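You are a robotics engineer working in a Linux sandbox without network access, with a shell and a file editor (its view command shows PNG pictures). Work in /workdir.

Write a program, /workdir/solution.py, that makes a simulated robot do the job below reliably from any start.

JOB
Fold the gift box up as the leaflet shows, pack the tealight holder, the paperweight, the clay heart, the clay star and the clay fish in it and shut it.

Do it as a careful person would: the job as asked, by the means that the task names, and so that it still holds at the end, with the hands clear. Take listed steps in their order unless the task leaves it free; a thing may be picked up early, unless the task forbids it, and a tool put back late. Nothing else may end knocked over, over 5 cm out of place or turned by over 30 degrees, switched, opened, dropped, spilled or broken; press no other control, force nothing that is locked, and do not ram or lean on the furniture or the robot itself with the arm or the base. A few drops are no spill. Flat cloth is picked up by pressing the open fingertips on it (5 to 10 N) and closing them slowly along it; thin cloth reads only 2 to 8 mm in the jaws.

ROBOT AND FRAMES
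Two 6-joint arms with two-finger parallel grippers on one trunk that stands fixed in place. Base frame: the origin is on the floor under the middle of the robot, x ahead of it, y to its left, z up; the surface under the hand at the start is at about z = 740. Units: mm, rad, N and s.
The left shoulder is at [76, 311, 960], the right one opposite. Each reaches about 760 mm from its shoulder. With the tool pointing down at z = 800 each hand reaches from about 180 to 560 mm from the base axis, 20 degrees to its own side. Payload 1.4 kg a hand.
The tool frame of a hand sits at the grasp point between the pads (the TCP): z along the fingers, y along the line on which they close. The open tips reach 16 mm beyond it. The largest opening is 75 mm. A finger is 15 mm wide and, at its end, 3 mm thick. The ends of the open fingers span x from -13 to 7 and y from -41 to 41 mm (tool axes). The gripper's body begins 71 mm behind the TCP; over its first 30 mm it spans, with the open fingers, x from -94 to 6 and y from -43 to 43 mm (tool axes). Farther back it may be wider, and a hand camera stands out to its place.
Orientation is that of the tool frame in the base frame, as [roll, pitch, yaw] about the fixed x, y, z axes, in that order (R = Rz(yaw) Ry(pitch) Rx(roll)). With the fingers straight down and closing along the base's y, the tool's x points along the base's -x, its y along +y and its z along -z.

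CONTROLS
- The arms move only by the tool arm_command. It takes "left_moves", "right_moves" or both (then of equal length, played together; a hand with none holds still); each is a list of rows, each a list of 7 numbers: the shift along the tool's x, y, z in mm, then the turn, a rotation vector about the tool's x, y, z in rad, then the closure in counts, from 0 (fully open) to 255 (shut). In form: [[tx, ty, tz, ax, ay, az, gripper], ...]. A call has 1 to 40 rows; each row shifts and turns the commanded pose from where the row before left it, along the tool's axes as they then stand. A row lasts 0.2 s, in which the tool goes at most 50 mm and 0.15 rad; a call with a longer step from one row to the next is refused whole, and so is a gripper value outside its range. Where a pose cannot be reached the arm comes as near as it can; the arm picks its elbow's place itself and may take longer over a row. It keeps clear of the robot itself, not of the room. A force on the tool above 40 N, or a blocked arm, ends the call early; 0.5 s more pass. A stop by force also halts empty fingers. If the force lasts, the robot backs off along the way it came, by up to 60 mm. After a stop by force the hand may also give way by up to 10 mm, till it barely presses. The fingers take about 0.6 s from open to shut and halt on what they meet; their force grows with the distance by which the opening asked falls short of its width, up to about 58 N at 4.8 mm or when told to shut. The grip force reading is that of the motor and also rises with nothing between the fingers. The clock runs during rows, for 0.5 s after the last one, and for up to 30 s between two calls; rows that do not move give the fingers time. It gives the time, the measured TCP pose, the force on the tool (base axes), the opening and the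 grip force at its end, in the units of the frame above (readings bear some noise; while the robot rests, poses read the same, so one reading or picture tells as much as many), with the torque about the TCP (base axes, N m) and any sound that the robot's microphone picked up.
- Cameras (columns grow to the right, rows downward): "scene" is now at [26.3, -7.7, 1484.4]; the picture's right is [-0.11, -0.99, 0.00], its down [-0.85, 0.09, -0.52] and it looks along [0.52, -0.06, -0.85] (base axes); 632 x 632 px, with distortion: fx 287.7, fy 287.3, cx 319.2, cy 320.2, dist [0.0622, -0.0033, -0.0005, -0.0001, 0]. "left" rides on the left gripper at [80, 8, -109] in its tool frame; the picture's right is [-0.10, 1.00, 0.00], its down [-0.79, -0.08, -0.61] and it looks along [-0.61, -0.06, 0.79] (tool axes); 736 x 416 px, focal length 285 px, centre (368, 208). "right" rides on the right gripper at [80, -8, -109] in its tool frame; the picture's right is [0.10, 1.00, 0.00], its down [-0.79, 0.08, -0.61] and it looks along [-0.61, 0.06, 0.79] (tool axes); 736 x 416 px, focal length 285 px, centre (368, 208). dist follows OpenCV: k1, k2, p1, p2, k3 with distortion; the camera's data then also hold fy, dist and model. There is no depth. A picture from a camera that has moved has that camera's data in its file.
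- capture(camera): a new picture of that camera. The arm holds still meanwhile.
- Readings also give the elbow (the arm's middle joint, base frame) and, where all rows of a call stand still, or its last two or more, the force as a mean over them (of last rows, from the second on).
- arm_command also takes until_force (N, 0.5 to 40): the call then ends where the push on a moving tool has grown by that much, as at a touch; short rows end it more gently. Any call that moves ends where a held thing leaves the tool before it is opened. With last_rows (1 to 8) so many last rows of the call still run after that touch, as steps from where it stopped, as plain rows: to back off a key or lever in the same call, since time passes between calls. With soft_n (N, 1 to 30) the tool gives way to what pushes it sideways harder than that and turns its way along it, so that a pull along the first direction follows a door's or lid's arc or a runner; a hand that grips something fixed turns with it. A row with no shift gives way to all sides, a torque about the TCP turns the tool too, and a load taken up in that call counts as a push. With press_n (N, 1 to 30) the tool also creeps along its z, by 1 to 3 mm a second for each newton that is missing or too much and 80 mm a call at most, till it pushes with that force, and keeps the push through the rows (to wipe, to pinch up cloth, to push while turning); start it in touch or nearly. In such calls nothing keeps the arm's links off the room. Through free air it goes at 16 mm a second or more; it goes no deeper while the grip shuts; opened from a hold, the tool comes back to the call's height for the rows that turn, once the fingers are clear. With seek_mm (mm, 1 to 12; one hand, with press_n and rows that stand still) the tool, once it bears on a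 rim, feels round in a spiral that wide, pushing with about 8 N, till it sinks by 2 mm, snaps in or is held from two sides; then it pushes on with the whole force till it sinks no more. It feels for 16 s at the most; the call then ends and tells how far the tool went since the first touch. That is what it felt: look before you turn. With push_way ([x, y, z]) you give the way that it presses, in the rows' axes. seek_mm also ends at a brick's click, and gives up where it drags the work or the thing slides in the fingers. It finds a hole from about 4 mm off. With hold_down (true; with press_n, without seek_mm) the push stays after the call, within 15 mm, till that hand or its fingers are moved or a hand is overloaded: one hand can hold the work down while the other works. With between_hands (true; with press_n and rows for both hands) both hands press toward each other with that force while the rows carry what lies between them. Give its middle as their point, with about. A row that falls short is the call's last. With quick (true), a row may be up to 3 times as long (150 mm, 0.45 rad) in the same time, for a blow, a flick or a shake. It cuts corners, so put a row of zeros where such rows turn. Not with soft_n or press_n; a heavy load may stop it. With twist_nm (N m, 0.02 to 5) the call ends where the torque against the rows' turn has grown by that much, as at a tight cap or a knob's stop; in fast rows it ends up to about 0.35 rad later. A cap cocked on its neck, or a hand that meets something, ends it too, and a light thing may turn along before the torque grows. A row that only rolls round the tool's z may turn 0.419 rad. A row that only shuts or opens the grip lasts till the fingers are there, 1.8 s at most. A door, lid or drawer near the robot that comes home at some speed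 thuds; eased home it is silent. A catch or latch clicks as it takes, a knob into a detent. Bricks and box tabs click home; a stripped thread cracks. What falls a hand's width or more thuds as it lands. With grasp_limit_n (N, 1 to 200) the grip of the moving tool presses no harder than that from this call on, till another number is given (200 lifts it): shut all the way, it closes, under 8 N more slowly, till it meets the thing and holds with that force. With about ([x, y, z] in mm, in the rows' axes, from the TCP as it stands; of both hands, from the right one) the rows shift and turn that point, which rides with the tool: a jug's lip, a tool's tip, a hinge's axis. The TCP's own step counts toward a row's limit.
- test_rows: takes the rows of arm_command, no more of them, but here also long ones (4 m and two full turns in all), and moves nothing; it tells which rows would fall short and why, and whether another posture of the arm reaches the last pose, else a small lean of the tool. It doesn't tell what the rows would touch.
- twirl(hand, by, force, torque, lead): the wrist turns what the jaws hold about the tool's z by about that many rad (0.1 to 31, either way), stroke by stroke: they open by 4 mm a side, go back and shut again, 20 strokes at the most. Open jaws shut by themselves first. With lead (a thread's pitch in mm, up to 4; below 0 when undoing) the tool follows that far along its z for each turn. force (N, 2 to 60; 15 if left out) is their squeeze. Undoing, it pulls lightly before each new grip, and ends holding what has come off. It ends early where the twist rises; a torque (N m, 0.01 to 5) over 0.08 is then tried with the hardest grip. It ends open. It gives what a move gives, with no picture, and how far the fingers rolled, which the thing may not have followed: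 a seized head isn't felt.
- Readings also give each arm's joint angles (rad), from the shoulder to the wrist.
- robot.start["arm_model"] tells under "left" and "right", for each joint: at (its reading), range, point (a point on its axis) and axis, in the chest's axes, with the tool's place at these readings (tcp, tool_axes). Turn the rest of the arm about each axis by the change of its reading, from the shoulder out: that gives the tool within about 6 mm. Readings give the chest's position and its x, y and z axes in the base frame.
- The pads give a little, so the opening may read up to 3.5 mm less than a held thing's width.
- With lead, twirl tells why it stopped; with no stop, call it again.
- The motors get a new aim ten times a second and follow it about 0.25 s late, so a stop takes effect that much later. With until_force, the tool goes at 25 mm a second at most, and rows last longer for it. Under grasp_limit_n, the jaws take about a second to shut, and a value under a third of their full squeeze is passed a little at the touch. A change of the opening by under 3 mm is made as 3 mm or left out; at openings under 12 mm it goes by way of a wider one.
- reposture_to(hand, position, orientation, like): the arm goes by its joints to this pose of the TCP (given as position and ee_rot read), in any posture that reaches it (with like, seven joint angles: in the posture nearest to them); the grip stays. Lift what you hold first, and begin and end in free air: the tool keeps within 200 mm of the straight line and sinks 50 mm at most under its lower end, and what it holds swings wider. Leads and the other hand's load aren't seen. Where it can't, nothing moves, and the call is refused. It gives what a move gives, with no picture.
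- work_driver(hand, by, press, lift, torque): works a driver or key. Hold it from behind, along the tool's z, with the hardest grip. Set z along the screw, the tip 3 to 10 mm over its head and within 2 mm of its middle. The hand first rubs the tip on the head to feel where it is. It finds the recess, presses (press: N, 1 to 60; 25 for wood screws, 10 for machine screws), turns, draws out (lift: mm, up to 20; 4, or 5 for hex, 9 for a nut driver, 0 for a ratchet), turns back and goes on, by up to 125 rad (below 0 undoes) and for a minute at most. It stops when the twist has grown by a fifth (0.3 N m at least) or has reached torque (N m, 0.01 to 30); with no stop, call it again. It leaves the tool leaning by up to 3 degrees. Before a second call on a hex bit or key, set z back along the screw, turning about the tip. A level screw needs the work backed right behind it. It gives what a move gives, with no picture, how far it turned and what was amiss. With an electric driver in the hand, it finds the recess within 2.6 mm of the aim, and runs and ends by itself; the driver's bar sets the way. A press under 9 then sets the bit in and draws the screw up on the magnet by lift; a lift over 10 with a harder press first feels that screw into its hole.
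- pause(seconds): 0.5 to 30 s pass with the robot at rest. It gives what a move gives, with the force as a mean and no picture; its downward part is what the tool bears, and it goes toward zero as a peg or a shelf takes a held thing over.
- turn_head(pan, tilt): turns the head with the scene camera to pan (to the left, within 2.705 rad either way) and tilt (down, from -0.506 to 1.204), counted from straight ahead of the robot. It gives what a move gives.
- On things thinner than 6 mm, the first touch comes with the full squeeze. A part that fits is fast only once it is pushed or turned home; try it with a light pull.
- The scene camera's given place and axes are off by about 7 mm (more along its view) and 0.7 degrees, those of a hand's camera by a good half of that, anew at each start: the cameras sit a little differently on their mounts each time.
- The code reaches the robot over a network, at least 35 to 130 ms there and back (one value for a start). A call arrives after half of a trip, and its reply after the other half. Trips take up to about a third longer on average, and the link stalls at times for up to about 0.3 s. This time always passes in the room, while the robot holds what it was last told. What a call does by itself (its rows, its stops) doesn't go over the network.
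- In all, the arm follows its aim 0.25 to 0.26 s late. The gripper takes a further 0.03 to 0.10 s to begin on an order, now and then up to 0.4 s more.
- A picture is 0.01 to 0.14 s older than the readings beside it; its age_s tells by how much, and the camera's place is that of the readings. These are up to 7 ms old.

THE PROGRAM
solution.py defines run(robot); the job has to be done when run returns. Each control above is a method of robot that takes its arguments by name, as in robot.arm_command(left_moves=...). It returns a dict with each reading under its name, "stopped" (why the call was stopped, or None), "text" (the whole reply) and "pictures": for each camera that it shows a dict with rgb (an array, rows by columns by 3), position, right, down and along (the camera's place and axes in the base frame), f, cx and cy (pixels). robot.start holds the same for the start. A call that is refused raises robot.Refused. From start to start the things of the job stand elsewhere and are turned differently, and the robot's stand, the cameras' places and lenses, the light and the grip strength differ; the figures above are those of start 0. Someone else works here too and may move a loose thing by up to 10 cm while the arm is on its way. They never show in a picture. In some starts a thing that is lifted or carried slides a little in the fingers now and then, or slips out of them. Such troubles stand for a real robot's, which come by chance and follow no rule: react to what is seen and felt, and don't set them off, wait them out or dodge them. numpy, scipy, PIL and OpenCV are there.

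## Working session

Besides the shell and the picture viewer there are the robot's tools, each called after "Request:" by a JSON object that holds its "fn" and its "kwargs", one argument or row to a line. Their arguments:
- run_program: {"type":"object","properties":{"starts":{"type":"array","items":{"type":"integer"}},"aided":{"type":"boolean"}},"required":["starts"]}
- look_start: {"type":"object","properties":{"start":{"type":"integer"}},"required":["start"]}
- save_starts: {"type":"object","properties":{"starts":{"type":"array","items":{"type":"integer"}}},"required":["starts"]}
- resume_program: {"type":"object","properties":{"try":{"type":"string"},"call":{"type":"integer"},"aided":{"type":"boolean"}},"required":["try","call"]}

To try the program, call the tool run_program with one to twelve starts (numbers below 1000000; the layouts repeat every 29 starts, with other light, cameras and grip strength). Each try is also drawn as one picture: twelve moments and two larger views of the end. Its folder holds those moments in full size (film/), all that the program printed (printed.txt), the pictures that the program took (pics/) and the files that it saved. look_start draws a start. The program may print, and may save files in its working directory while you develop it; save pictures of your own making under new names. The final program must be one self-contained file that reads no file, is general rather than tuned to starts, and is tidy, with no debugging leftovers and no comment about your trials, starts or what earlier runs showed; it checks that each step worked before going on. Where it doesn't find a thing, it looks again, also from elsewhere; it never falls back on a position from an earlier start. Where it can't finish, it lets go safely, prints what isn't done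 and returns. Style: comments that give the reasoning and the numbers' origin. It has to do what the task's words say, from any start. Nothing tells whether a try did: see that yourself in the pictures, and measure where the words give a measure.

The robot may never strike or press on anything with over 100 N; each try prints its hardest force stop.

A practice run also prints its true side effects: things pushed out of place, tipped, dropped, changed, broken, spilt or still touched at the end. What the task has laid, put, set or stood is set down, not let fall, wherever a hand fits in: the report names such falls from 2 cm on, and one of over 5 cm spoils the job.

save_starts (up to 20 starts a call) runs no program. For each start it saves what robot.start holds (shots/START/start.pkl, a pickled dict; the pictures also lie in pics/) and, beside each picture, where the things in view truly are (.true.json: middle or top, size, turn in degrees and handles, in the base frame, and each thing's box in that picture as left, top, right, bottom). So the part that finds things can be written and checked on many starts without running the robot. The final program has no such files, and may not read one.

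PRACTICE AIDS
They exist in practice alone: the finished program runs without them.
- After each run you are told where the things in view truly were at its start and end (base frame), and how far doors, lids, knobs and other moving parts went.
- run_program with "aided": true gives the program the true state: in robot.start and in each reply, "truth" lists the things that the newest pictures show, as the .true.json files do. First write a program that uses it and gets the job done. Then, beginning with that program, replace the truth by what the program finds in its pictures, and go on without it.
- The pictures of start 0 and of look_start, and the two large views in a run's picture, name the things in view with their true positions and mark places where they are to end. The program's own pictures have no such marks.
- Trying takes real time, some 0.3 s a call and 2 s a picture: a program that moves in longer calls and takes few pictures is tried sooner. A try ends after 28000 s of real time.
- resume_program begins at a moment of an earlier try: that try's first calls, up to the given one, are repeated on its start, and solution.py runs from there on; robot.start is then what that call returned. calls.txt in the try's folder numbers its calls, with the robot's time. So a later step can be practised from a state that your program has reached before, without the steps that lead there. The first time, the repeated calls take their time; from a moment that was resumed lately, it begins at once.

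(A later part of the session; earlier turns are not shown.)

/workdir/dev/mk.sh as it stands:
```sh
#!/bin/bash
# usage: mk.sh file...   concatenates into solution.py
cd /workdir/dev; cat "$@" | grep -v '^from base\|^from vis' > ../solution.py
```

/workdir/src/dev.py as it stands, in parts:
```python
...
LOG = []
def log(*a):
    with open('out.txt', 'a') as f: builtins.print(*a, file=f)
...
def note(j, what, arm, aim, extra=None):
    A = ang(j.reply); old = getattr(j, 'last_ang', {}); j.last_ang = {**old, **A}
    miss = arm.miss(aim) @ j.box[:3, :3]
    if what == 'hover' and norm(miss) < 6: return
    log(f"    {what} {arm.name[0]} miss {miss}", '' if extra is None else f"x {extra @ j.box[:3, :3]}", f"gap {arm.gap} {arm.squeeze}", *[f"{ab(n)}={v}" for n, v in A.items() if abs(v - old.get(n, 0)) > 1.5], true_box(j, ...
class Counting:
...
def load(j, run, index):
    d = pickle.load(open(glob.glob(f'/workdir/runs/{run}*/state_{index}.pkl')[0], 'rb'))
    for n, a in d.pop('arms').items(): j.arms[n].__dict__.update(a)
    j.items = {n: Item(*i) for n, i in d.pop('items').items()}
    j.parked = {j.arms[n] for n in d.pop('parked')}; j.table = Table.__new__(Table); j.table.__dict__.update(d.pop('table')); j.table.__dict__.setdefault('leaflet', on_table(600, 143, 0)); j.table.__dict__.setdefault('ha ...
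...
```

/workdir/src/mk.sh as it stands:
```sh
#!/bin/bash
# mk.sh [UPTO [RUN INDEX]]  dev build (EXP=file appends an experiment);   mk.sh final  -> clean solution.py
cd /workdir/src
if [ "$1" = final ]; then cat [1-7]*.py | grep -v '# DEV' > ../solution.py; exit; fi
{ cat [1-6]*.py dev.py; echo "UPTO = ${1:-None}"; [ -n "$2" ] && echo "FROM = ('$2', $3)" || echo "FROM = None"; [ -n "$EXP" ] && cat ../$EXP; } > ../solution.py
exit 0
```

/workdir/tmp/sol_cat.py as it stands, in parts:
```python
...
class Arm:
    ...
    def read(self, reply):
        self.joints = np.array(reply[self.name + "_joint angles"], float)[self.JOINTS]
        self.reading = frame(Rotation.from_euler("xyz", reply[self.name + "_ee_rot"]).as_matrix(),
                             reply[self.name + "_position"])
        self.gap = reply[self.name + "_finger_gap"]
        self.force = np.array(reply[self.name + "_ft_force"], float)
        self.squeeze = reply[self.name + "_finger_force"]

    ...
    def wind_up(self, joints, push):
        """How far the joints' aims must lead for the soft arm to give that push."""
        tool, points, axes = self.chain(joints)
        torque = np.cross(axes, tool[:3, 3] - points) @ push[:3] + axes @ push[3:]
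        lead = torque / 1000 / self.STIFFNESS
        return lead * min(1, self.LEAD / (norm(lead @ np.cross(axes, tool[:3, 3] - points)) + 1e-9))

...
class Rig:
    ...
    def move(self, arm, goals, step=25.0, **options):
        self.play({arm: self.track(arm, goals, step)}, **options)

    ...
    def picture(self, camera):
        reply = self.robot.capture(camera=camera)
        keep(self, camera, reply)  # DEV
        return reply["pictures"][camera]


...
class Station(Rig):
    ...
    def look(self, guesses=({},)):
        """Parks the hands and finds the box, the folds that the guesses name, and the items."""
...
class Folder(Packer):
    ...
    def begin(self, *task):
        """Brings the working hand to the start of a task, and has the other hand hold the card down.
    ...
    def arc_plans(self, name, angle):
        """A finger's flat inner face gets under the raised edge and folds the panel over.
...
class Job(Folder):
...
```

```bash
cd /workdir; ls -la --time-style=full-iso runs/067*/out.txt runs/067*/state_0.pkl; head -c 9000 runs/067_start22/out.txt | grep -v steer | cut -c1-170
```

```text
-rw-r--r-- 1 agent agent 26791 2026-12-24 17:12:01.643429427 +0000 runs/067_start14/out.txt
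-rw-r--r-- 1 agent agent  4325 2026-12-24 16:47:45.870026569 +0000 runs/067_start14/state_0.pkl
-rw-r--r-- 1 agent agent 15952 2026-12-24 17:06:34.655201968 +0000 runs/067_start15/out.txt
-rw-r--r-- 1 agent agent  4325 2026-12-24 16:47:45.786824205 +0000 runs/067_start15/state_0.pkl
-rw-r--r-- 1 agent agent 34926 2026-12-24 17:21:05.340191838 +0000 runs/067_start22/out.txt
-rw-r--r-- 1 agent agent  4325 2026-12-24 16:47:45.641693629 +0000 runs/067_start22/state_0.pkl
== 0 find the blank (call 0, 0 s, real 0, near 0)
== 1 find the left arm's errors (call 3, 6 s, real 8, near 125)
left 210 0.13 [-18.7 -11.3  -2.2]
left 156 0.14 [1.3 4.7 0.1]
left 168 0.16 [-1.4 -0.  -0.9]
left 150 0.12 [-0.8 -1.1  0.4]
left 260 0.16 [ 1.   0.7 -0.1]
left 284 0.15 [-0.3 -1.6  0.6]
left 257 0.1 [ 0.7  1.2 -0. ]
left 203 0.14 [ 0.1 -0.2 -0.2]
left 175 0.16 [-0.3 -0.3 -0.5]
left 158 0.12 [-0.5 -0.9  0.2]
[0.4 0.8 0.9 0.6 0.6 1.3 0.6 0.5 0.6 1.2] [ 0.   0.   0.2 -0.3  0.6  3. ] [-16.5  -5.8  -0.9] [-0.6  1.4  3.2]
== 2 find the right arm's errors (call 24, 53 s, real 66, near 234)
right 186 0.12 [-14.2   1.4  -9.2]
right 256 0.15 [-0.5  3.2  3.4]
right 177 0.12 [-1.3 -2.4  0.2]
right 170 0.12 [1.1 4.  2.1]
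right 206 0.14 [ 0.3  0.  -0.5]
right 141 0.15 [-1.1 -0.5  0.5]
right 125 0.16 [-0.9 -0.7 -0.3]
right 108 0.21 [ 0.5  0.8 -0.4]
right 251 0.16 [-0.1 -0.6 -0.2]
right 139 0.13 [-0.2  0.4 -0.1]
[0.4 0.7 1.  0.4 0.9 0.7 0.7 0.6 0.5 0.4] [ 0.5  0.1  0.1 -2.4  1.8 -1.7] [-23.1  -3.5   1.5] [-0.8 -0.5  7.4]
== 3 look at the blank (call 45, 104 s, real 130, near 251)
 look 104 box [332.5   3.9] 5.7 err [0. 0.] -0.3 fit 0.000 
== 4 slide the blank into reach (call 46, 104 s, real 134, near 999)
    slid r miss [-8.5 -0.9 -0.8] x [4.4 0.3 0. ] gap 0.0 44.2 
    slid l miss [ 3.7 -1.1 -0.5] x [5.  0.3 0. ] gap 0.0 40.5 
    slid r miss [-8.8 -1.  -0.9] x [3.7 0.3 0. ] gap 0.0 45.2 
    slid l miss [ 3.3 -1.2 -0.5] x [5.3 0.2 0. ] gap 0.0 41.0 
    slid r miss [-8.7 -1.  -0.9] x [3.  0.3 0. ] gap 0.0 43.9 
    slid l miss [ 3.4 -1.3 -0.3] x [5.6 0.1 0. ] gap 0.0 40.4 
 look 130 box [356.4   6.5] 4.3 err [ 0.8 -0.4] 0.3 fit 0.000 
    slid r miss [-7.5 -0.5 -1.1] x [-2.  -0.1  0. ] gap 0.0 44.3 
    slid l miss [ 9.8 -2.  -0.6] x [3.6 0.1 0. ] gap 0.0 40.2 
    slid r miss [-7.  -0.5 -1. ] x [-2.6 -0.1  0. ] gap 0.0 44.0 
    slid l miss [ 9.6 -2.2 -0.6] x [4.4 0.1 0. ] gap 0.0 40.4 
    slid r miss [-6.3 -0.4 -1. ] x [-3.2 -0.   0. ] gap 0.0 44.2 
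    slid l miss [ 9.4 -2.5 -0.3] x [ 5.3 -0.   0. ] gap 0.0 40.6 
 look 156 box [356.4   6.5] 4.3 err [-0.1 -0.4] 0.3 fit 0.000 
    slid r miss [-7.4 -1.5 -1.1] x [-2.  -0.1  0. ] gap 0.0 44.2 
    slid l miss [ 9.1 -1.6 -0.4] x [3.6 0.1 0. ] gap 0.0 40.0 
    slid r miss [-7.4 -1.3 -0.9] x [-2.6 -0.2  0. ] gap 0.0 44.0 
    slid l miss [ 8.9 -1.9 -0.4] x [4.4 0.1 0. ] gap 0.0 40.5 
    slid r miss [-6.6 -1.3 -1. ] x [-3.2 -0.3  0. ] gap 0.0 44.4 
    slid l miss [ 8.9 -2.  -0.4] x [5.1 0.  0. ] gap 0.0 40.7 
 look 182 box [356.4   6.6] 4.3 err [-0.1 -0.3] 0.3 fit 0.000 
    slid r miss [-8.2 -0.5 -0.9] x [-2.  -0.1  0. ] gap 0.0 43.8 
    slid l miss [ 9.  -0.8 -0.4] x [3.6 0.1 0. ] gap 0.0 40.4 
    slid r miss [-7.9 -0.6 -1. ] x [-2.7 -0.1  0. ] gap 0.0 44.3 
    slid l miss [ 8.9 -0.9 -0.4] x [4.4 0.2 0. ] gap 0.0 40.4 
    slid r miss [-7.7 -0.6 -1.2] x [-3.3 -0.1  0. ] gap 0.0 43.9 
    slid l miss [ 8.4 -0.6 -0.7] x [5.2 0.2 0. ] gap 0.0 40.8 
 look 207 box [356.5   6.6] 4.3 err [-0.1 -0.3] 0.3 fit 0.000 
== 5 fold the near side up (call 94, 207 s, real 263, near 54)
  plan left 8.7 -0.4 [ 0.   0.4 -0.9]
    nip l miss [ 3.7  0.1 -1.9]  gap 52.5 15.8 
    tipped l miss [ 2.3  0.  -1. ]  gap 51.5 11.2 ns=24.0 
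 look 245 box [356.    6.8] 4.3 err [ 1.5 -0.1] 0.3 fit 0.000 
  plan left 20.4 20.0 [ 0.1 -0.4 -0.9] (40, array([ 62.8, -16.1,   5.4]))
  !! 265.3 stopped in row 1 (right hand): the force on the tool passed its limit at 40 N (the readings are from after the stop); the commanded pose is now the measured on
TROUBLE stopped in row 1 (right hand): the force on the tool passed its limit at 40 N (the readings are from after the stop); the commanded pose is now the measured one
 look 282 box [368.8  10.6] 1.5 err [ 0.3 -0.3] 0.5 fit 0.000 ns=19() 
  plan right 16.1 8.6 [ 0.1 -0.3 -1. ]
    nip r miss [ 3.6 -2.9 -1.9]  gap 53.0 11.5 ns=20.0 
    tipped r miss [ 1.7 -2.7 -1.2]  gap 49.4 9.9 ns=46.3 
 look 320 box [365.4  10.6] 1.7 err [ 0.9 -0.3] -0.3 fit 0.000 
  plan left 22.5 20.0 [ 0.1 -0.4 -0.9] (38, array([ 62.7, -35.7,   4.7]))
    dwelt l miss [ 0.6 -0.  -2.1]  gap 34.3 1.9 ns=144.9 nfe=-24.4 nbe=-24.4 err [-0.1 -1.3] 0.7
 look 379 box [366.4  11.7] 1.1 err [ 0.9 -0.2] 0.1 fit 0.000 ns=83() 
== 6 fold the far side up (call 154, 379 s, real 431, near 41)
  plan left 13.2 7.9 [-0.1 -0.2 -1. ]
    nip l miss [-2.9 -0.2 -0.8]  gap 52.0 8.9 ns=86.4 nfe=-10.6 
    tipped l miss [-0.3  1.3  0.2]  gap 50.7 10.6 fs=24.7 nbe=-10.6 
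 look 420 box [368.2  11.8] 0.9 err [ 1.7 -0.1] -0.1 fit 0.000 
  plan left 23.3 18.7 [ 0.  -0.4 -0.9] (40, array([-42.9, -35.9,   5.6]))
    dwelt l miss [-4.  -1.1 -0.7]  gap 34.8 3.3 fs=142.8 ffe=-18.3 fbe=-18.3 err [ 1.7 -1.1] -0.1
 look 479 box [366.5  12.6] 1.2 err [ 0.  -0.3] 0.2 fit 0.000 fs=77() 
== 7 fold the near front ear in (call 190, 479 s, real 540, near 44)
  plan left 18.0 15.7 [ 0.1  0.  -1. ] (39, array([   2.7, -195.3,    3.5]))
    dwelt l miss [-0.1  1.8 -1. ]  gap 2.3 30.6 nfe=147.2 err [ 1.  -0.3] 0.2
 look 517 box [366.1  12.6] 1.3 err [ 0.5 -0.3] 0.3 fit 0.000 nfe=101(86.1) ns=82() 
== 8 fold the far front ear in (call 200, 517 s, real 593, near 87)
  plan left 25.9 20.0 [-0.1 -0.4 -0.9] (40, array([   2.1, -195.5,    5.1]))
    dwelt l miss [0.2 0.9 0.5]  gap 2.3 31.0 ffe=147.3 fs=84.3 err [ 0.5 -0.3] 0.3
 look 556 box [366.2  12.7] 1.3 err [ 0.6 -0.2] 0.3 fit 0.000 ffe=93() fs=84() 
== 9 fold the near back ear in (call 210, 556 s, real 641, near 58)
  plan right 23.1 15.5 [ 0.1  0.  -1. ] (40, array([  2.8, 107.7,   4.7]))
    dwelt r miss [-0.3 -0.4  1.7]  gap 2.3 31.1 nbe=161.0 ffe=86.1 nfe=86.0 back=0.0 err [ 0.6 -0.2] 0.3
 look 594 box [365.9  12.5] 1.3 err [ 0.4 -0.4] 0.3 fit 0.000 nbe=91() ns=82() 
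== 10 fold the far back ear in (call 220, 594 s, real 690, near 43)
  plan right 14.3 14.3 [-0.1  0.2 -1. ] (40, array([ -2.9, 107.4,   4.8]))
    dwelt r miss [ 2.5  2.5 -0.6]  gap 2.6 33.3 fbe=154.8 err [ 0.4 -0.4] 0.3
 look 638 box [366.1  12.5] 1.3 err [ 0.5 -0.4] 0.3 fit 0.000 fbe=90() fs=85() 
== 11 roll the front wall (call 230, 638 s, real 747, near 47)
  plan left 26.2 20.0 [ 0.  -0.1 -1. ]
    nip l miss [-1.1 -4.3 -1.3]  gap 62.4 13.9 nbe=92.7 fbe=90.9 
    tipped l miss [-0.8 -2.2 -0.8]  gap 58.5 9.8 inner=18.5 top=14.7 
 look 673 box [366.2  16.4] 1.1 err [0.6 0.5] 0.1 fit 0.000 
  plan left 30.5 20.0 [ 0.  -0.5 -0.9] (39, array([ 32.8, -40.3,   3.5]))
```

```bash
cd /workdir; sed -n '/== 11/,$p' runs/067_start22/out.txt | head -75 | cut -c1-175
```

```text
== 11 roll the front wall (call 230, 638 s, real 747, near 47)
  plan left 26.2 20.0 [ 0.  -0.1 -1. ]
    nip l miss [-1.1 -4.3 -1.3]  gap 62.4 13.9 nbe=92.7 fbe=90.9 
    tipped l miss [-0.8 -2.2 -0.8]  gap 58.5 9.8 inner=18.5 top=14.7 
 look 673 box [366.2  16.4] 1.1 err [0.6 0.5] 0.1 fit 0.000 
  plan left 30.5 20.0 [ 0.  -0.5 -0.9] (39, array([ 32.8, -40.3,   3.5]))
    steer l miss [-3.   3.7 -6.4] x [0. 0. 0.] gap 0.0 45.3 inner=9.5 top=6.0 front=2.9 
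    steer l miss [-3.1  3.4 -6.1] x [-0.   0.2 -1.4] gap 0.0 45.0 
    steer l miss [-2.6  3.  -3.8] x [-0.   0.3 -2.8] gap 0.0 45.7 
    steer l miss [-2.3 -2.6  2.8] x [-0.   0.5 -3.5] gap 0.0 45.4 front=3.6 
    steer l miss [-2.6 -9.8  3.3] x [-0.   0.2 -2.9] gap 0.0 45.4 inner=12.2 top=9.0 
    steer l miss [-2.7 -8.6  0.5] x [-0.  -1.3 -2.8] gap 0.0 45.3 
    steer l miss [-2.8 -7.9 -0.1] x [-0.  -2.3 -2.7] gap 0.0 45.2 
    steer l miss [-2.6 -9.4 -2.2] x [-0.  -2.6 -2.3] gap 0.0 44.8 inner=31.7 top=18.9 front=0.0 
    steer l miss [-2.2 12.7 -7. ] x [-0.  -2.7 -2.2] gap 0.0 44.7 inner=68.2 front=9.9 
    steer l miss [-2.3  8.  -2.9] x [-0.  -0.8 -2.8] gap 0.0 45.1 inner=80.5 front=8.3 
    steer l miss [-1.8  4.8 -1.1] x [-0.   0.5 -2.9] gap 0.0 45.4 top=16.4 
    steer l miss [-0.6 -6.5  5.5] x [-0.   1.4 -2.7] gap 0.0 45.3 inner=83.3 front=4.4 
    steer l miss [-0.3 -3.8  4.8] x [-0.   0.6 -1.8] gap 0.0 45.3 inner=87.0 
    steer l miss [-0.4 -1.2  3.4] x [-0.   0.3 -0.8] gap 0.0 45.4 inner=90.2 front=7.8 
    steer l miss [-0.5 -5.3  2.4] x [-0.   0.4 -0. ] gap 0.0 45.3 inner=103.9 
    steer l miss [-0.5 -7.8  3.8] x [-0.  -0.4  0.1] gap 0.0 45.0 inner=124.0 front=5.4 
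    steer l miss [-0.2 -2.5  3. ] x [-0.  -1.5  0.5] gap 0.0 45.5 inner=129.9 top=14.6 
    steer l miss [-0.4 -4.9  2.1] x [-0.  -1.7  1. ] gap 0.0 44.8 inner=143.5 front=0.5 
    dwelt l miss [-0.4 -4.6  2.2]  gap 0.0 44.9 err [0.6 1.5] 0.1
 look 719 box [365.8  14.3] 1.6 err [ 0.3 -0.6] 0.6 fit 0.000 front=2(0.9) top=42(6.7) inner=45(83.3) 
  plan left 24.6 20.0 [ 0.  0. -1.] (28, array([  4.8, -47.6,   3.3]))
    dwelt l miss [-0.8 -0.8 -4.8]  gap 2.3 30.7 inner=66.2 top=6.1 front=46.0 err [ 0.3 -0.6] 0.6
 look 757 box [366.   14.6] 1.6 err [ 0.5 -0.3] 0.6 fit 0.000 front=22(23.3) top=26(6.1) inner=63(82.1) 
  plan left 30.7 20.0 [ 0.  -0.5 -0.9] (36, array([-25.2, -42.7,   4.3]))
    steer l miss [ 0.5 -4.8 -2.3] x [0. 0. 0.] gap 74.9 0.1 inner=82.1 front=27.8 
    steer l miss [ 0.1 -2.6 -0.7] x [-0.  -1.1 -1.1] gap 74.9 0.4 front=41.9 
    steer l miss [ 0.   2.6 -3.1] x [-0.  -1.7 -1.5] gap 74.9 0.4 front=64.4 
    steer l miss [ 0.6  4.  -2.5] x [-0.  -1.5 -2. ] gap 74.9 0.7 front=79.7 nfe=88.2 ffe=87.9 
    steer l miss [ 0.7  2.9 -1. ] x [-0.  -1.  -2.2] gap 74.9 0.1 front=89.7 ffe=89.6 
    steer l miss [ 0.3  1.9 -1.1] x [0. 0. 0.] gap 74.9 0.3 
    steer l miss [-0.5  1.6 -4.1] x [-0.   0.3 -0.1] gap 48.1 1.1 
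    steer l miss [-0.3  1.7 -1.2] x [-0.   0.3 -0.8] gap 48.1 0.8 inner=84.2 
    steer l miss [ 0.2 -2.5  4.3] x [-0.   0.5 -0.9] gap 48.1 0.1 inner=104.6 top=8.8 front=82.1 
    steer l miss [ 0.1 -3.7  4.2] x [-0.   0.4 -0. ] gap 43.9 0.2 inner=113.5 front=85.3 
    steer l miss [-0.3 -0.7  0.7] x [0.  0.2 0.9] gap 41.1 0.0 inner=119.3 front=87.2 
    steer l miss [-0.1  0.6  2.9] x [0.  0.1 1.1] gap 38.2 1.1 inner=125.1 
    steer l miss [-0.7 -0.1 -1.9] x [0.  0.3 1.8] gap 31.5 7.1 inner=132.6 front=90.4 top=13.0 
    steer l miss [-1.3  0.1 -0.1] x [0.  0.2 1.3] gap 31.5 6.2 
    steer l miss [-1.3  0.2 -0.1] x [0.  0.2 1.3] gap 31.5 5.9 
    snap l miss [-0.8  1.3  1.8]  gap 8.6 36.9 inner=122.3 top=57.0 err [ 0.5 -0.3] 0.6
  !! 798.5 stopped in row 10 (right hand): the force on the tool passed its limit at 40 N (the readings are from after the stop); the commanded pose is now the measured one []
TROUBLE stopped in row 10 (right hand): the force on the tool passed its limit at 40 N (the readings are from after the stop); the commanded pose is now the measured one
 look 815 box [366.6  13.1] 2.0 err [0.1 0.2] -0.0 fit 0.000 front=48(51.9) top=64(27.4) inner=46(84.1) 
  plan left 30.6 20.0 [ 0.  -0.5 -0.9] (36, array([-25.2, -42.7,   4.3]))
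    steer l miss [-1.   4.1 -6.8] x [0. 0. 0.] gap 74.6 0.1 inner=84.4 top=27.4 front=52.0 nfe=86.5 ffe=87.2 ns=87.0 
    steer l miss [-0.6  0.7 -1. ] x [ 0.   0.1 -1.3] gap 74.6 0.2 
    steer l miss [ 0.4  4.6 -0.2] x [ 0.   0.2 -1.5] gap 74.6 0.0 
    steer l miss [-0.2  6.6 -1.3] x [ 0.   1.1 -1.1] gap 74.9 1.2 front=70.5 
    steer l miss [-0.3  5.6 -0.8] x [ 0.   2.2 -0.8] gap 74.6 0.3 
    steer l miss [-0.2  1.4  1.7] x [ 0.   2.5 -0.3] gap 74.9 0.9 front=75.0 
    steer l miss [-0.2 -1.2  2.1] x [0.  2.5 0.2] gap 74.9 1.5 front=83.1 
    steer l miss [-0.1  1.2  1.3] x [0. 0. 0.] gap 74.9 1.4 front=89.0 
    steer l miss [ 0.2  1.6 -3.5] x [-0.   0.4  0.4] gap 48.1 0.7 ffe=91.2 
    steer l miss [ 0.2  1.4 -1. ] x [ 0.   0.4 -0.2] gap 48.1 1.3 
    steer l miss [ 0.4 -4.2  5.5] x [ 0.   0.6 -0.3] gap 47.8 0.2 inner=89.0 front=79.1 ffe=88.2 
    steer l miss [ 0.6 -3.9  5.2] x [-0.   0.4  0.8] gap 47.8 0.4 
    steer l miss [ 0.4 -3.6  5.2] x [-0.   0.2  1.9] gap 48.1 1.0 
    steer l miss [ 0.5 -2.6  2.5] x [-0.   0.   2.9] gap 43.9 0.2 inner=93.3 front=82.1 
    steer l miss [ 0.4 -0.7 -1.3] x [-0.  -0.2  3.4] gap 41.1 1.0 inner=97.5 top=30.6 front=86.9 
    steer l miss [-0.6 -0.3  2.8] x [-0.  -0.3  3.1] gap 37.2 1.0 inner=108.0 top=33.7 
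    steer l miss [-0.7  0.1 -1.9] x [-0.  -0.2  3.8] gap 31.5 0.8 inner=114.1 top=35.7 
    steer l miss [-1.2  0.7 -0.3] x [-0.  -0.3  3.3] gap 31.5 1.4 
    steer l miss [-0.7  1.  -0.4] x [-0.  -0.2  3.3] gap 31.7 2.8 
  !! 855.0 stopped in row 15 (left hand): the held thing left the tool; the commanded pose is now the measured one []
    snap l miss [-0.9  1.8  1.2]  gap 8.3 58.1 inner=121.8 top=57.5 err [0.1 0.2] -0.0
 look 872 box [367.   12.4] 1.8 err [ 0.4 -0.5] -0.2 fit 0.000 front=48(52.1) top=87(30.2) inner=22(84.0) 
  plan left 30.8 20.0 [ 0.  -0.5 -0.9] (36, array([-25.2, -42.7,   4.3]))
    steer l miss [-0.6  4.1 -5.3] x [0. 0. 0.] gap 74.9 0.1 inner=84.1 top=30.6 front=52.2 nfe=86.2 ffe=86.5 
    steer l miss [-0.2  3.  -1.9] x [-0.   0.3 -0.9] gap 74.9 0.0 
```

```bash
cd /workdir && sed -n '/== 3/,$p' runs/067_start15/out.txt | grep -v steer | cut -c1-150 | awk 'NR<75'
```

```text
== 3 look at the blank (call 48, 121 s, real 142, near 284)
 look 121 box [480.9  66. ] -7.7 err [0. 0.] 0.3 fit 0.000 
== 4 slide the blank into reach (call 49, 121 s, real 146, near 999)
    slid r miss [ 2.  -0.9 -1.2] x [-3.9 -3.1  0. ] gap 0.0 35.7 
    slid l miss [-8.4  1.9 -1.6] x [-4.3 -2.6  0. ] gap 0.0 36.4 
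    slid r miss [ 3.1 -0.1 -1.4] x [-3.7 -3.2  0. ] gap 0.0 35.8 
    slid l miss [-6.6  2.5 -1.1] x [-5.  -2.6  0. ] gap 0.0 36.1 
    slid r miss [ 3.2  0.3 -1.3] x [-3.5 -3.3  0. ] gap 0.0 35.4 
    slid l miss [-6.3  2.4 -1.1] x [-5.6 -2.5  0. ] gap 0.0 36.6 
 look 149 box [407.2  11.9] -7.1 err [-0.7 -1.1] 0.9 fit 0.001 
   misfit 0.026
    slid r miss [ 0.4 -5.1 -1.1] x [-0.5 -2.6  0. ] gap 0.0 35.2 
    slid l miss [-13.7  -3.4  -1.3] x [-4.8 -1.3  0. ] gap 0.0 36.0 
    slid r miss [ 0.6 -3.7 -0.8] x [-0.3 -3.2  0. ] gap 0.0 35.4 
    slid l miss [-10.4  -2.   -1.6] x [-6.2 -2.   0. ] gap 0.0 36.2 
    slid r miss [ 1.2 -2.  -0.8] x [-0.2 -3.7  0. ] gap 0.0 35.8 
    slid l miss [-5.8  0.4 -1.3] x [-7.2 -2.5  0. ] gap 0.0 36.9 
 look 172 box [397.5   7.2] -4.5 err [-0.4 -0.8] 0.5 fit 0.000 
   misfit 0.025
    slid r miss [-0.  -1.7 -0.9] x [ 0.3 -0.2  0. ] gap 0.0 35.0 
    slid l miss [-13.5  -4.1  -1.3] x [-4.6 -0.1  0. ] gap 0.0 36.7 
    slid r miss [-0.  -1.3 -0.9] x [ 0.4 -0.4  0. ] gap 0.0 35.3 
    slid l miss [-12.1  -3.9  -1.3] x [-6.  -0.9  0. ] gap 0.0 35.8 
    slid r miss [-0.3 -1.  -0.9] x [ 0.4 -0.5  0. ] gap 0.0 34.8 
    slid l miss [-6.9 -2.7 -1.2] x [-7.3 -1.6  0. ] gap 0.0 36.2 
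 look 194 box [397.3   7.2] -4.4 err [-0.6 -0.8] 0.6 fit 0.000 
   misfit 0.024
    slid r miss [-0.9  0.  -1. ] x [ 0.4 -0.2  0. ] gap 0.0 35.8 
    slid l miss [-14.6  -3.7  -1.6] x [-4.6 -0.1  0. ] gap 0.0 36.4 
    slid r miss [-0.6 -0.4 -0.9] x [ 0.3 -0.1  0. ] gap 0.0 35.4 
    slid l miss [-11.4  -3.3  -1.4] x [-6.  -0.9  0. ] gap 0.0 36.2 
    slid r miss [-0.5 -0.6 -0.9] x [ 0.3 -0.2  0. ] gap 0.0 35.3 
    slid l miss [-8.7 -2.3 -1.5] x [-7.2 -1.5  0. ] gap 0.0 36.5 
 look 217 box [397.2   7.1] -4.4 err [-0.7 -0.8] 0.6 fit 0.000 
== 5 fold the near side up (call 97, 217 s, real 271, near 43)
  plan left 22.7 20.0 [ 0.1 -0.  -1. ]
    nip l miss [-0.8  0.1 -3. ]  gap 55.5 12.6 
    tipped l miss [-2.3  2.6 -4.2]  gap 54.2 13.1 ns=27.0 
 look 253 box [398.3   7. ] -4.5 err [ 0.4 -1. ] 0.5 fit 0.000 
  plan left 25.8 20.0 [ 0.  -0.4 -0.9] (40, array([ 62.7, -35.7,   4.7]))
    dwelt l miss [ 0.7  1.4 -0.2]  gap 34.1 2.7 ns=143.5 nfe=-20.3 nbe=-20.3 err [-5.6 -2. ] 1.5
 look 307 box [403.7   8.6] -6.1 err [-0.1 -0.4] -0.1 fit 0.000 ns=82() 
== 6 fold the far side up (call 131, 307 s, real 353, near 41)
  plan right 12.7 3.9 [-0.   0.3 -0.9]
    nip r miss [-2.2 -1.3 -1.4]  gap 54.2 8.7 ns=85.3 
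    tipped r miss [ 1.9 -4.3 -2.1]  gap 40.8 0.0 
TROUBLE the edge of the far side slipped out of the pinch
 look 351 box [406.9   8.4] -6.1 err [ 0.  -0.6] -0.1 fit 0.000 
  plan right 8.8 -0.0 [-0.   0.3 -0.9]
    nip r miss [-5.3  1.4 -1.8]  gap 52.2 11.3 
    tipped r miss [-1.1 -2.  -2.5]  gap 42.4 0.1 
TROUBLE the edge of the far side slipped out of the pinch
 look 394 box [412.5   8.4] -6.4 err [-0.3 -0.6] 0.6 fit 0.000 
  plan right -13.9 -22.7 [-0.1  0.3 -0.9]
   misfit 0.026
    slid r miss [ 3.8 -2.  -1.3] x [-4.9 -0.9  0. ] gap 0.0 34.1 nbe=-7.8 nfe=-7.8 
    slid l miss [-10.5   0.7  -1.3] x [-5.  -0.4  0. ] gap 0.0 38.6 
    slid r miss [ 4.9 -1.4 -1.2] x [-4.5 -1.3  0. ] gap 0.0 35.0 
    slid l miss [-7.4  1.4 -1.4] x [-6.  -0.6  0. ] gap 0.0 38.9 
    slid r miss [ 4.9 -1.  -1.2] x [-4.  -1.6  0. ] gap 0.0 34.3 
    slid l miss [-5.6 -0.8 -0. ] x [-6.7 -0.6  0. ] gap 0.0 38.7 
 look 418 box [387.    3.2] -5.2 err [ 0.1 -0.7] -0.2 fit 0.000 
  plan right 16.1 7.3 [-0.1  0.3 -0.9]
    nip r miss [-7.6 -1.7 -2.7]  gap 49.6 10.7 
    tipped r miss [-4.2 -5.  -2.4]  gap 41.9 0.1 fs=2.8 
TROUBLE the edge of the far side slipped out of the pinch
 look 457 box [393.1   3.2] -5.4 err [ 0.2 -0.8] 0.6 fit 0.000 
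  plan right 16.4 7.6 [-0.   0.3 -0.9]
    nip r miss [-3.5  0.2 -1.3]  gap 52.7 10.9 
    tipped r miss [-5.8 -4.4 -3.9]  gap 46.8 15.4 fs=27.2 
 look 497 box [397.8   3.2] -5.7 err [ 0.9 -0.8] 0.3 fit 0.000 
  plan left 3.7 -0.3 [-0.  -0.5 -0.9] (40, array([-42.9, -35.4,   4.8]))
    dwelt l miss [27.6 -8.5 14.1]  gap 34.2 1.3 err [ 1.9 -0.8] 0.3
 look 552 box [396.4   3.4] -5.4 err [ 0.5 -0.6] 0.6 fit 0.000 fs=8() 
```

```bash
cd /workdir && ls runs/067_start22; grep -n "" runs/067_start22/calls.txt | sed -n '104,114p' | cut -c1-260; grep "!!" runs/067_start22/out.txt | cut -c1-120; sed -n '/== 11/,$p' runs/067_start14/out.txt | head -22 | cut -c1-150;  sed -n '/== 11/,$p' runs/065_start18/out.txt | head -14 | cut -c1-150
```

```text
calls.txt
film
film.png
log.pkl
out.txt
pics
printed.txt
solution.py
state_0.pkl
state_1.pkl
state_10.pkl
state_11.pkl
state_12.pkl
state_2.pkl
state_3.pkl
state_4.pkl
state_5.pkl
state_6.pkl
state_7.pkl
state_8.pkl
state_9.pkl
104:104 244.6 s arm_command
105:105 244.7 s capture
106:106 253.8 s arm_command
107:107 253.8 s capture
108:108 257.4 s arm_command
109:109 261.0 s arm_command
110:110 262.3 s arm_command
111:111 263.1 s arm_command
112:112 264.4 s arm_command
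113:113 265.3 s arm_command
114:114 267.2 s arm_command
  !! 265.3 stopped in row 1 (right hand): the force on the tool passed its limit at 40 N (the readings are from after th
  !! 798.5 stopped in row 10 (right hand): the force on the tool passed its limit at 40 N (the readings are from after t
  !! 855.0 stopped in row 15 (left hand): the held thing left the tool; the commanded pose is now the measured one []
  !! 910.5 stopped in row 3 (left hand): the held thing left the tool; the commanded pose is now the measured one []
  !! 914.8 stopped in row 3 (left hand): the held thing left the tool; the commanded pose is now the measured one []
  !! 916.1 stopped in row 1 (left hand): the held thing left the tool; the commanded pose is now the measured one []
  !! 921.3 stopped in row 5 (left hand): the held thing left the tool; the commanded pose is now the measured one []
  !! 925.5 stopped in row 4 (left hand): the held thing left the tool; the commanded pose is now the measured one []
  !! 929.8 stopped in row 4 (left hand): the held thing left the tool; the commanded pose is now the measured one []
  !! 937.0 stopped in row 10 (right hand): the force on the tool passed its limit at 40 N (the readings are from after t
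  !! 991.2 stopped in row 2 (left hand): the held thing left the tool; the commanded pose is now the measured one []
  !! 995.6 stopped in row 5 (left hand): the held thing left the tool; the commanded pose is now the measured one []
  !! 999.8 stopped in row 4 (left hand): the held thing left the tool; the commanded pose is now the measured one []
  !! 1055.1 stopped in row 5 (left hand): the held thing left the tool; the commanded pose is now the measured one []
  !! 1059.4 stopped in row 5 (left hand): the held thing left the tool; the commanded pose is now the measured one []
  !! 1064.2 stopped in row 7 (left hand): the held thing left the tool; the commanded pose is now the measured one []
  !! 1071.6 stopped in row 10 (right hand): the force on the tool passed its limit at 40 N (the readings are from after 
  !! 1126.2 stopped in row 5 (left hand): the held thing left the tool; the commanded pose is now the measured one []
  !! 1130.5 stopped in row 5 (left hand): the held thing left the tool; the commanded pose is now the measured one []
  !! 1134.7 stopped in row 4 (left hand): the held thing left the tool; the commanded pose is now the measured one []
  !! 1138.8 stopped in row 4 (left hand): the held thing left the tool; the commanded pose is now the measured one []
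  !! 1194.8 stopped in row 9 (left hand): the held thing left the tool; the commanded pose is now the measured one []
  !! 1198.8 stopped in row 4 (left hand): the held thing left the tool; the commanded pose is now the measured one []
  !! 1229.0 None ['heard: thud']
== 11 roll the front wall (call 247, 681 s, real 796, near 41)
  plan left 14.3 20.0 [-0.  -0.1 -1. ]
    nip l miss [-0.4 -3.1  0.5]  gap 62.2 16.4 fbe=89.8 
    tipped l miss [-0.3 -3.2  1.5]  gap 54.2 8.4 inner=15.4 top=16.0 
 look 716 box [392.   12.1] -2.0 err [-0.4  0.1] -0.0 fit 0.010 
  plan left 32.7 20.0 [-0.  -0.5 -0.9] (39, array([ 32.8, -40.3,   3.5]))
    steer l miss [-0.7  4.2 -6.5] x [0. 0. 0.] gap 0.0 44.6 inner=8.8 top=7.0 front=2.7 
    steer l miss [-1.   3.7 -6. ] x [-0.   0.3 -1.3] gap 0.0 44.4 
    steer l miss [-1.   3.6 -5.4] x [-0.   0.5 -2.6] gap 0.0 44.0 
    steer l miss [-0.2 -2.7  4.1] x [-0.   0.6 -3.4] gap 0.0 44.8 
    steer l miss [-0.8 -9.6  3.6] x [ 0.   0.5 -2.6] gap 0.0 44.4 inner=11.3 top=9.7 front=4.8 
    steer l miss [-0.8 -9.   2.4] x [ 0.  -1.  -2.4] gap 0.0 44.2 
    steer l miss [-0.7 -6.9 -0.9] x [ 0.  -2.4 -2.4] gap 0.0 44.4 inner=14.4 top=12.5 
    steer l miss [ -0.8 -10.6  -0.7] x [ 0.  -2.6 -2.3] gap 0.0 44.0 inner=25.7 top=20.2 front=0.5 
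    steer l miss [ 0.6 12.6 -7.1] x [-0.  -2.9 -2. ] gap 0.0 44.5 inner=57.9 top=22.9 front=13.2 
    steer l miss [ 0.5  5.6 -2.6] x [-0.  -1.  -2.6] gap 0.0 44.3 inner=67.2 front=11.5 
    steer l miss [ 0.6  4.4 -1.3] x [-0.  -0.1 -2.8] gap 0.0 45.0 
    steer l miss [ 1.7 -6.4  4.6] x [-0.   0.6 -2.7] gap 0.0 44.7 inner=72.5 front=7.2 
    steer l miss [ 1.7 -4.2  4.9] x [-0.  -0.2 -2.1] gap 0.0 44.9 inner=76.5 
    steer l miss [ 1.5 -2.5  3.6] x [-0.  -0.6 -1.2] gap 0.0 44.8 inner=79.2 
    steer l miss [ 1.5 -4.7  3.6] x [-0.  -0.7 -0.5] gap 0.0 44.6 inner=99.4 
    steer l miss [ 1.8 -7.9  4.4] x [-0.  -1.3 -0. ] gap 0.0 44.1 inner=118.5 front=4.7 
== 11 roll the front wall (call 235, 708 s, real 0, near 47)
  plan left 23.3 20.0 [ 0.  -0.1 -1. ]
   misfit 0.0
    nip l miss [ 0.  -3.4  2.4]  gap 62.2 13.0 
    tipped l miss [-1.  -0.7  2.3]  gap 58.6 8.5 inner=15.2 top=16.9 
 look 742 box [385.4  23.9] 2.6 err [0.1 0.7] -0.4 fit 0.000 
  plan left 26.9 20.0 [ 0.  -0.5 -0.9]
   press right 39 [ 32.8 -40.3   3.5]
   misfit 0.003
    steer l miss [-3.1  2.5 -2.8] x [0. 0. 0.] F [ 0.6 -5.   0.2] gap 0.0 38.5 inner=5.9 top=6.7 front=1.8 
    steer l miss [-3.3 -2.1 -0.3] x [ 0.   0.2 -0.6] F [ 0.3 -5.1  0.3] gap 0.0 38.6 inner=7.8 top=8.8 front=4.7 
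    steer l miss [-3.3 -9.2  0.7] x [ 0.  -0.2 -0.8] F [ 0.3 -7.8 -0.5] gap 0.0 38.7 inner=11.1 top=12.1 
    steer l miss [-3.1 -8.4  0.1] x [ 0.  -1.9 -1.5] F [-0.7 -7.6 -1. ] gap 0.0 38.4 
    steer l miss [-2.8 -6.9 -1. ] x [ 0.  -3.  -1.9] F [ -3.5 -10.2   1.3] gap 0.0 38.4 
```

```bash
cd /workdir && sed -n '/== 3/,/== 7/p' runs/067_start14/out.txt | grep -v "steer\|slid" | cut -c1-150; grep -A12 "plan left 3.7" runs/067_start15/out.txt | cut -c1-130;  grep -n "look\|TROUBLE" runs/067_start22/out.txt | sed -n '22,42p' | cut -c1-150
```

```text
== 3 look at the blank (call 45, 110 s, real 136, near 284)
 look 110 box [478.5  77.1] 11.0 err [0. 0.] 0.0 fit 0.003 
 look 142 box [440.3  15.1] 3.2 err [-1.2  0. ] 0.2 fit 0.001 
 look 168 box [440.2  14.8] 3.1 err [-1.3 -0.2] 0.1 fit 0.001 
 look 194 box [440.2  14.9] 3.1 err [-1.3 -0.2] 0.1 fit 0.001 
 look 220 box [440.   14.9] 3.1 err [-0.5 -0.2] 0.1 fit 0.001 
== 5 fold the near side up (call 94, 220 s, real 274, near 54)
  plan left 13.3 20.0 [ 0.1  0.  -1. ]
    nip l miss [ 3.1 -2.6  2.4]  gap 52.0 12.3 
    tipped l miss [ 0.1 -1.6  1.8]  gap 50.2 11.9 ns=24.1 
 look 256 box [440.7  14.9] 2.9 err [ 0.3 -0.2] -0.1 fit 0.001 
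  plan left 27.6 20.0 [ 0.1 -0.4 -0.9] (40, array([ 62.8, -36.1,   5.4]))
    dwelt l miss [ 0.4 -5.7  2.9]  gap 34.6 2.4 ns=136.4 nfe=-3.8 nbe=-3.8 err [-12.7  -5.2] 3.9
 look 316 box [451.5  19.6] -0.8 err [-0.  -0.4] 0.2 fit 0.001 ns=79() 
== 6 fold the far side up (call 133, 316 s, real 363, near 49)
  plan left -37.4 -42.4 [-0.1 -0.3 -0.9]
 look 343 box [409.7  13.1] -0.2 err [-0.8  0. ] -0.2 fit 0.001 
  plan left 12.7 4.9 [-0.1 -0.3 -0.9]
    nip l miss [-1.7 -2.   1.8]  gap 60.0 14.0 
    tipped l miss [ 7.6 -2.1  1.9]  gap 41.6 0.0 fs=2.3 
TROUBLE the edge of the far side slipped out of the pinch
 look 390 box [410.5  13.6] -0.2 err [0.  0.5] -0.2 fit 0.001 
  plan left 10.1 2.3 [-0.1 -0.3 -0.9]
    nip l miss [-4.7 -3.4  3. ]  gap 56.2 8.7 
    tipped l miss [-3.9 -0.5 -0.6]  gap 49.0 6.5 fs=26.5 
 look 435 box [411.1  13.5] -0.3 err [0.6 0.5] -0.3 fit 0.001 
  plan left 21.9 16.0 [-0.  -0.5 -0.9] (40, array([-42.9, -35.4,   4.8]))
    dwelt l miss [-2.  -3.1  0.2]  gap 34.8 3.4 fs=143.0 ffe=-19.0 fbe=-19.0 err [ 2.6 -0.5] -1.3
 look 494 box [407.4  14.2] 0.8 err [-1.1  0.1] -0.2 fit 0.001 fs=83() 
== 7 fold the near front ear in (call 195, 494 s, real 551, near 42)
  plan left 3.7 -0.3 [-0.  -0.5 -0.9] (40, array([-42.9, -35.4,   4.8]))
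    steer l miss [ -0.4   5.7 -27.1] x [0. 0. 0.] gap 63.2 2.4 fs=8.7 
    steer l miss [30.3 -4.1 -3.1] x [ 0.6 -0.  -3.4] gap 63.0 0.1 
    steer l miss [31.3 -3.3  9.8] x [ 2.1 -0.  -2.8] gap 50.0 0.0 
    steer l miss [21.3 -2.4 11.4] x [ 3.3 -0.  -1.1] gap 38.0 0.0 
    steer l miss [16.2 -1.2  6.7] x [ 3.5 -0.   0.3] gap 34.0 0.1 
    steer l miss [20.9 -2.9  8.9] x [3.4 0.  0.8] gap 34.0 0.1 
    steer l miss [26.7 -4.1 13.6] x [ 3.3 -0.   1.3] gap 34.0 0.0 
    steer l miss [28.7 -3.2 14.1] x [3.  0.  1.8] gap 34.0 0.0 
    steer l miss [31.7 -6.8 20.5] x [2.8 0.  2.1] gap 34.0 0.0 
    steer l miss [25.4 -7.  15.3] x [2.4 0.  2.6] gap 33.9 0.0 
    dwelt l miss [27.6 -8.5 14.1]  gap 34.2 1.3 err [ 1.9 -0.8] 0.3
 look 552 box [396.4   3.4] -5.4 err [ 0.5 -0.6] 0.6 fit 0.000 fs=8() 
--
  plan left 3.7 -0.3 [-0.  -0.5 -0.9] (40, array([-42.9, -35.4,   4.8]))
    steer l miss [-10.3   8.4 -28.7] x [0. 0. 0.] gap 63.2 1.7 fs=9.3 
    steer l miss [30.5 -4.8 -1.1] x [ 0.  -0.  -3.5] gap 63.0 0.0 
    steer l miss [39.6 -5.  18. ] x [ 1.9 -0.  -2.9] gap 50.0 0.1 
    steer l miss [19.5 -0.4  6.4] x [ 3.5 -0.  -0.2] gap 38.0 0.1 
    steer l miss [17.3 -0.6  5.8] x [ 3.5 -0.   0.3] gap 34.0 0.1 
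    steer l miss [22.3 -3.7 10.5] x [ 3.4 -0.   0.7] gap 34.0 0.2 
    steer l miss [26.1 -4.6 12.7] x [3.2 0.  1.3] gap 34.0 0.1 
    steer l miss [29.7 -6.  17.4] x [ 3.  -0.   1.8] gap 34.0 0.0 
    steer l miss [30.1 -7.8 18.7] x [2.6 0.  2.3] gap 34.0 0.1 
    steer l miss [25.1 -7.6 14.9] x [2.3 0.  2.6] gap 33.9 0.0 
    dwelt l miss [27.2 -9.1 14. ]  gap 34.2 1.1 err [ 1.2 -0.6] 0.1
 look 697 box [402.    5.4] -3.7 err [ 0.1 -0.6] 0.3 fit 0.000 fs=9() 
176: look 815 box [366.6  13.1] 2.0 err [0.1 0.2] -0.0 fit 0.000 front=48(51.9) top=64(27.4) inner=46(84.1) 
199: look 872 box [367.   12.4] 1.8 err [ 0.4 -0.5] -0.2 fit 0.000 front=48(52.1) top=87(30.2) inner=22(84.0) 
228:TROUBLE stopped in row 10 (right hand): the force on the tool passed its limit at 40 N (the readings are from after the stop); the commanded pose 
229: look 953 box [366.   15.1] 1.7 err [ 0.4 -0.8] -0.3 fit 0.000 front=48(52.0) top=87(30.9) inner=22(83.9) 
254: look 1017 box [365.2  16.1] 1.4 err [0.7 0.2] 0.4 fit 0.000 front=48(52.1) top=86(31.0) inner=23(83.5) 
279:TROUBLE stopped in row 10 (right hand): the force on the tool passed its limit at 40 N (the readings are from after the stop); the commanded pose 
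280: look 1088 box [365.2  14.9] 0.9 err [0.7 0. ] -0.1 fit 0.000 front=48(52.1) top=86(32.1) inner=24(83.5) 
306: look 1155 box [363.4  16.7] 0.4 err [ 0.8 -0.1] 0.4 fit 0.000 front=48(52.1) top=87(31.4) inner=24(83.2) 
330: look 1217 box [369.2 395.5] 67.2 err [ 40.7 -48.4] 39.2 tilt 2 fit 0.167 front=99(86.0) top=75(-2.8) inner=86(133.3) no: fish
337: look 1259 box [336.3 438.9] 28.7 err [-0.2  0. ] -0.3 fit 0.012 
338:TROUBLE there is no way to move the clay fish
339: look 1265 box [336.3 438.9] 28.7 err [-0.2  0.1] -0.3 fit 0.012 
340:TROUBLE there is no way to move the clay fish
341: look 1270 box [336.4 438.9] 28.7 err [-0.2  0.1] -0.3 fit 0.012 
342:TROUBLE there is no way to move the clay fish
343: look 1276 box [336.3 439. ] 28.7 err [-0.2  0.1] -0.3 fit 0.012 
344:TROUBLE there is no way to move the clay fish
345: look 1281 box [336.4 438.9] 28.7 err [-0.2  0. ] -0.3 fit 0.012 
346:TROUBLE there is no way to move the clay fish
347: look 1286 box [336.4 438.9] 28.7 err [-0.2  0. ] -0.3 fit 0.012 
348:TROUBLE there is no way to move the clay fish
```

```bash
cd /workdir && awk '$2>494 && $2<500' runs/067_start15/calls.txt; sed -i "s|glob.glob(f'/workdir/runs/{run}\*/state|glob.glob(f'/workdir/runs/{run}*/state|" src/dev.py; cat dev/x1.py | head -20; sed -n '326,330p' runs/067_start22/out.txt | cut -c1-150; cat > dev/x2.py <<'E'
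def run(robot):
    j = Job(Counting(robot)); load(j, '067_start15', 6)
    for a in j.arms.values(): a.read(robot.start); a.opening = a.gap
    j.look([{'far side': a} for a in (0, 8)])
    arm, holder, (lift, fold, leave) = j.begin(lambda: j.arc_plans('far side', 150), [(-x, y) for x in (25, 40, 60) for y in (-20, -40)], 26)
    for aim in lift[1:] + fold[:1]:
        j.move(arm, aim, 10); note(j, 'lift', arm, aim, aim.push[:3]); log('      ', arm.joints.round(2) * 10, (arm.aim_joints + arm.wind_up(arm.aim_joints, arm.push) - arm.joints) * 57, arm.force)
        j.picture('left')
    log(arm.limits.T * 10)
    pickle.dump(LOG, open('log.pkl', 'wb'))
E
EXP=dev/x2.py src/mk.sh
```

```text
195 497.4 s arm_command
196 497.5 s capture
def run(robot):
    j = Job(robot); a = j.right; j.park()
    for name, ax in (('270', stance(270)), ('270 in10', stance(270, -10)), ('270 out10', stance(270, 10)), ('180', stance(180)), ('0', stance(20))):
        out = []
        for z in (640, 660, 670, 680, 690, 700, 710, 720, 740, 780, 840, 880, 920)[::1 if name[0] == '2' else 2]:
            lo, hi = 120, 300
            while hi - lo > 1.5:
                x = (lo + hi) / 2
                w = frame(ax, [330, -100, z]); g = frame(ax, [x, -100, z])
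                rows = [[*map(float, np.r_[d[:3, 3], turn_of(d)]), 0] for d in (inv(a.command) @ w, inv(w) @ g)]
                t = robot.test_rows(right_moves=rows)['text']
                if 'short' in t: lo = x; last = t
                else: hi = x
            b = hand_balls(OPEN); m = carry(frame(ax, [hi, -100, z]), b[:, :3])
            out.append(f"{z}:{hi:.0f}{'' if 'body' in last else '?'}({(m[:, 0] - b[:, 3]).min():.0f})")
        log(name, *out)
    j.survey(); log(np.interp(np.arange(-400, 250, 50), j.table.YS, j.table.foot), j.box[:2, 3], [next(x for x in range(100, 600) if j.table.inside([x, y]) > 0) for y in (-200, 0, 200)], {n: i.middle[:2] for n, i in j.items.items()})
    pickle.dump(LOG, open('log.pkl', 'wb'))
    steer l miss [-1.   0.6 -2.6] x [ 0.  -0.3  2.5] gap 32.0 2.4 
  !! 1194.8 stopped in row 9 (left hand): the held thing left the tool; the commanded pose is now the measured one []
  !! 1198.8 stopped in row 4 (left hand): the held thing left the tool; the commanded pose is now the measured one []
    snap l miss [-0.7 -2.  -0.6]  gap 8.3 49.1 inner=122.2 top=57.1 err [ 0.8 -4.1] 0.4
 look 1217 box [369.2 395.5] 67.2 err [ 40.7 -48.4] 39.2 tilt 2 fit 0.167 front=99(86.0) top=75(-2.8) inner=86(133.3) no: fish
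```

Request:
{"fn": "resume_program", "kwargs": {
  "try": "067_start15",
  "call": 196,
  "aided": true
}}

```text
start 15: the program ran to its end; ended at 520 s after 24 calls; force stops 0; side effects: gift is still touched; picture: runs/068_start15/film.png
truly, at the start (base frame, mm): gift box middle [484.0, 75.0, 741.0], turned 172.0 degrees; tealight holder middle [413.0, -497.0, 749.0], turned 97.0 degrees; gift box inside top [484.0, 74.0, 743.0], turned 172.0 degrees; paperweight middle [643.0, -338.0, 749.0], turned -160.0 degrees; clay heart middle [421.0, 387.0, 748.0], turned 126.0 degrees; clay star middle [701.0, 327.0, 748.0], turned 129.0 degrees; clay fish middle [768.0, 234.0, 748.0], turned -109.0 degrees; gift box lid flap middle [438.0, -243.0, 741.0], turned to 0.0 degrees (shut 90.0, open 0.0); gift box right lid wing middle [342.0, -129.0, 741.0], turned to 0.0 degrees (shut 90.0, open 0.0); gift box right front ear middle [379.0, 204.0, 741.0], turned to -0.0 degrees (shut 90.0, open 0.0); gift box inner wall middle [508.0, 243.0, 741.0], turned to -0.0 degrees (shut 90.0, open 0.0); gift box lid middle [453.0, -142.0, 741.0], turned to 0.0 degrees (shut 90.0, open 0.0)
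truly, at the end (base frame, mm): gift box middle [400.0, 13.0, 741.0], turned 174.0 degrees; tealight holder middle [413.0, -497.0, 749.0], turned 97.0 degrees; gift box inside top [399.0, 11.0, 743.0], turned 174.0 degrees; paperweight middle [643.0, -338.0, 749.0], turned -160.0 degrees; clay fish middle [768.0, 234.0, 748.0], turned -109.0 degrees; gift box right side middle [301.0, 23.0, 767.0], turned to 84.9 degrees (shut 90.0, open 0.0); gift box back wall middle [388.0, -99.0, 741.0], turned to 0.2 degrees (shut 90.0, open 0.0); gift box left side middle [521.0, 1.0, 744.0], turned to 5.7 degrees (shut 90.0, open 0.0); gift box right back ear middle [286.0, -88.0, 766.0], turned to -7.7 degrees (shut 90.0, open 0.0); gift box front wall middle [411.0, 125.0, 742.0], turned to 0.4 degrees (shut 90.0, open 0.0); gift box left front ear middle [532.0, 113.0, 744.0], turned to 0.3 degrees (shut 90.0, open 0.0); gift box wall top middle [414.0, 154.0, 742.0], turned to 0.0 degrees (shut 90.0, open 0.0); gift box inner wall middle [417.0, 182.0, 742.0], turned to -0.0 degrees (shut 90.0, open 0.0); gift box left back ear middle [510.0, -110.0, 744.0], turned to 0.2 degrees (shut 90.0, open 0.0); gift box right front ear middle [309.0, 135.0, 767.0], turned to -7.7 degrees (shut 90.0, open 0.0); gift box lid middle [378.0, -205.0, 742.0], turned to -0.1 degrees (shut 90.0, open 0.0)
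truly, parts that move: gift box lid flap turns from 90 (shut) to 0 (open) degrees: 0 at the start, 0 to 0.1 on the way, 0.1 at the end; gift box right lid wing turns from 90 (shut) to 0 (open) degrees: 0 at the start, 0 to 0.7 on the way, 0.7 at the end; gift box right front ear turns from 90 (shut) to 0 (open) degrees: -0 at the start, -20.3 to -0 on the way, -7.7 at the end; gift box inner wall turns from 90 (shut) to 0 (open) degrees: -0 at the start, -0 to -0 on the way, -0 at the end; gift box lid turns from 90 (shut) to 0 (open) degrees: 0 at the start, -0.2 to 0.1 on the way, -0.1 at the end; gift box wall top turns from 90 (shut) to 0 (open) degrees: -0 at the start, -0 to -0 on the way, 0 at the end; gift box front wall turns from 90 (shut) to 0 (open) degrees: -0 at the start, -0 to 0.4 on the way, 0.4 at the end; gift box right side turns from 90 (shut) to 0 (open) degrees: 0 at the start, 0 to 143.5 on the way, 84.9 at the end
```

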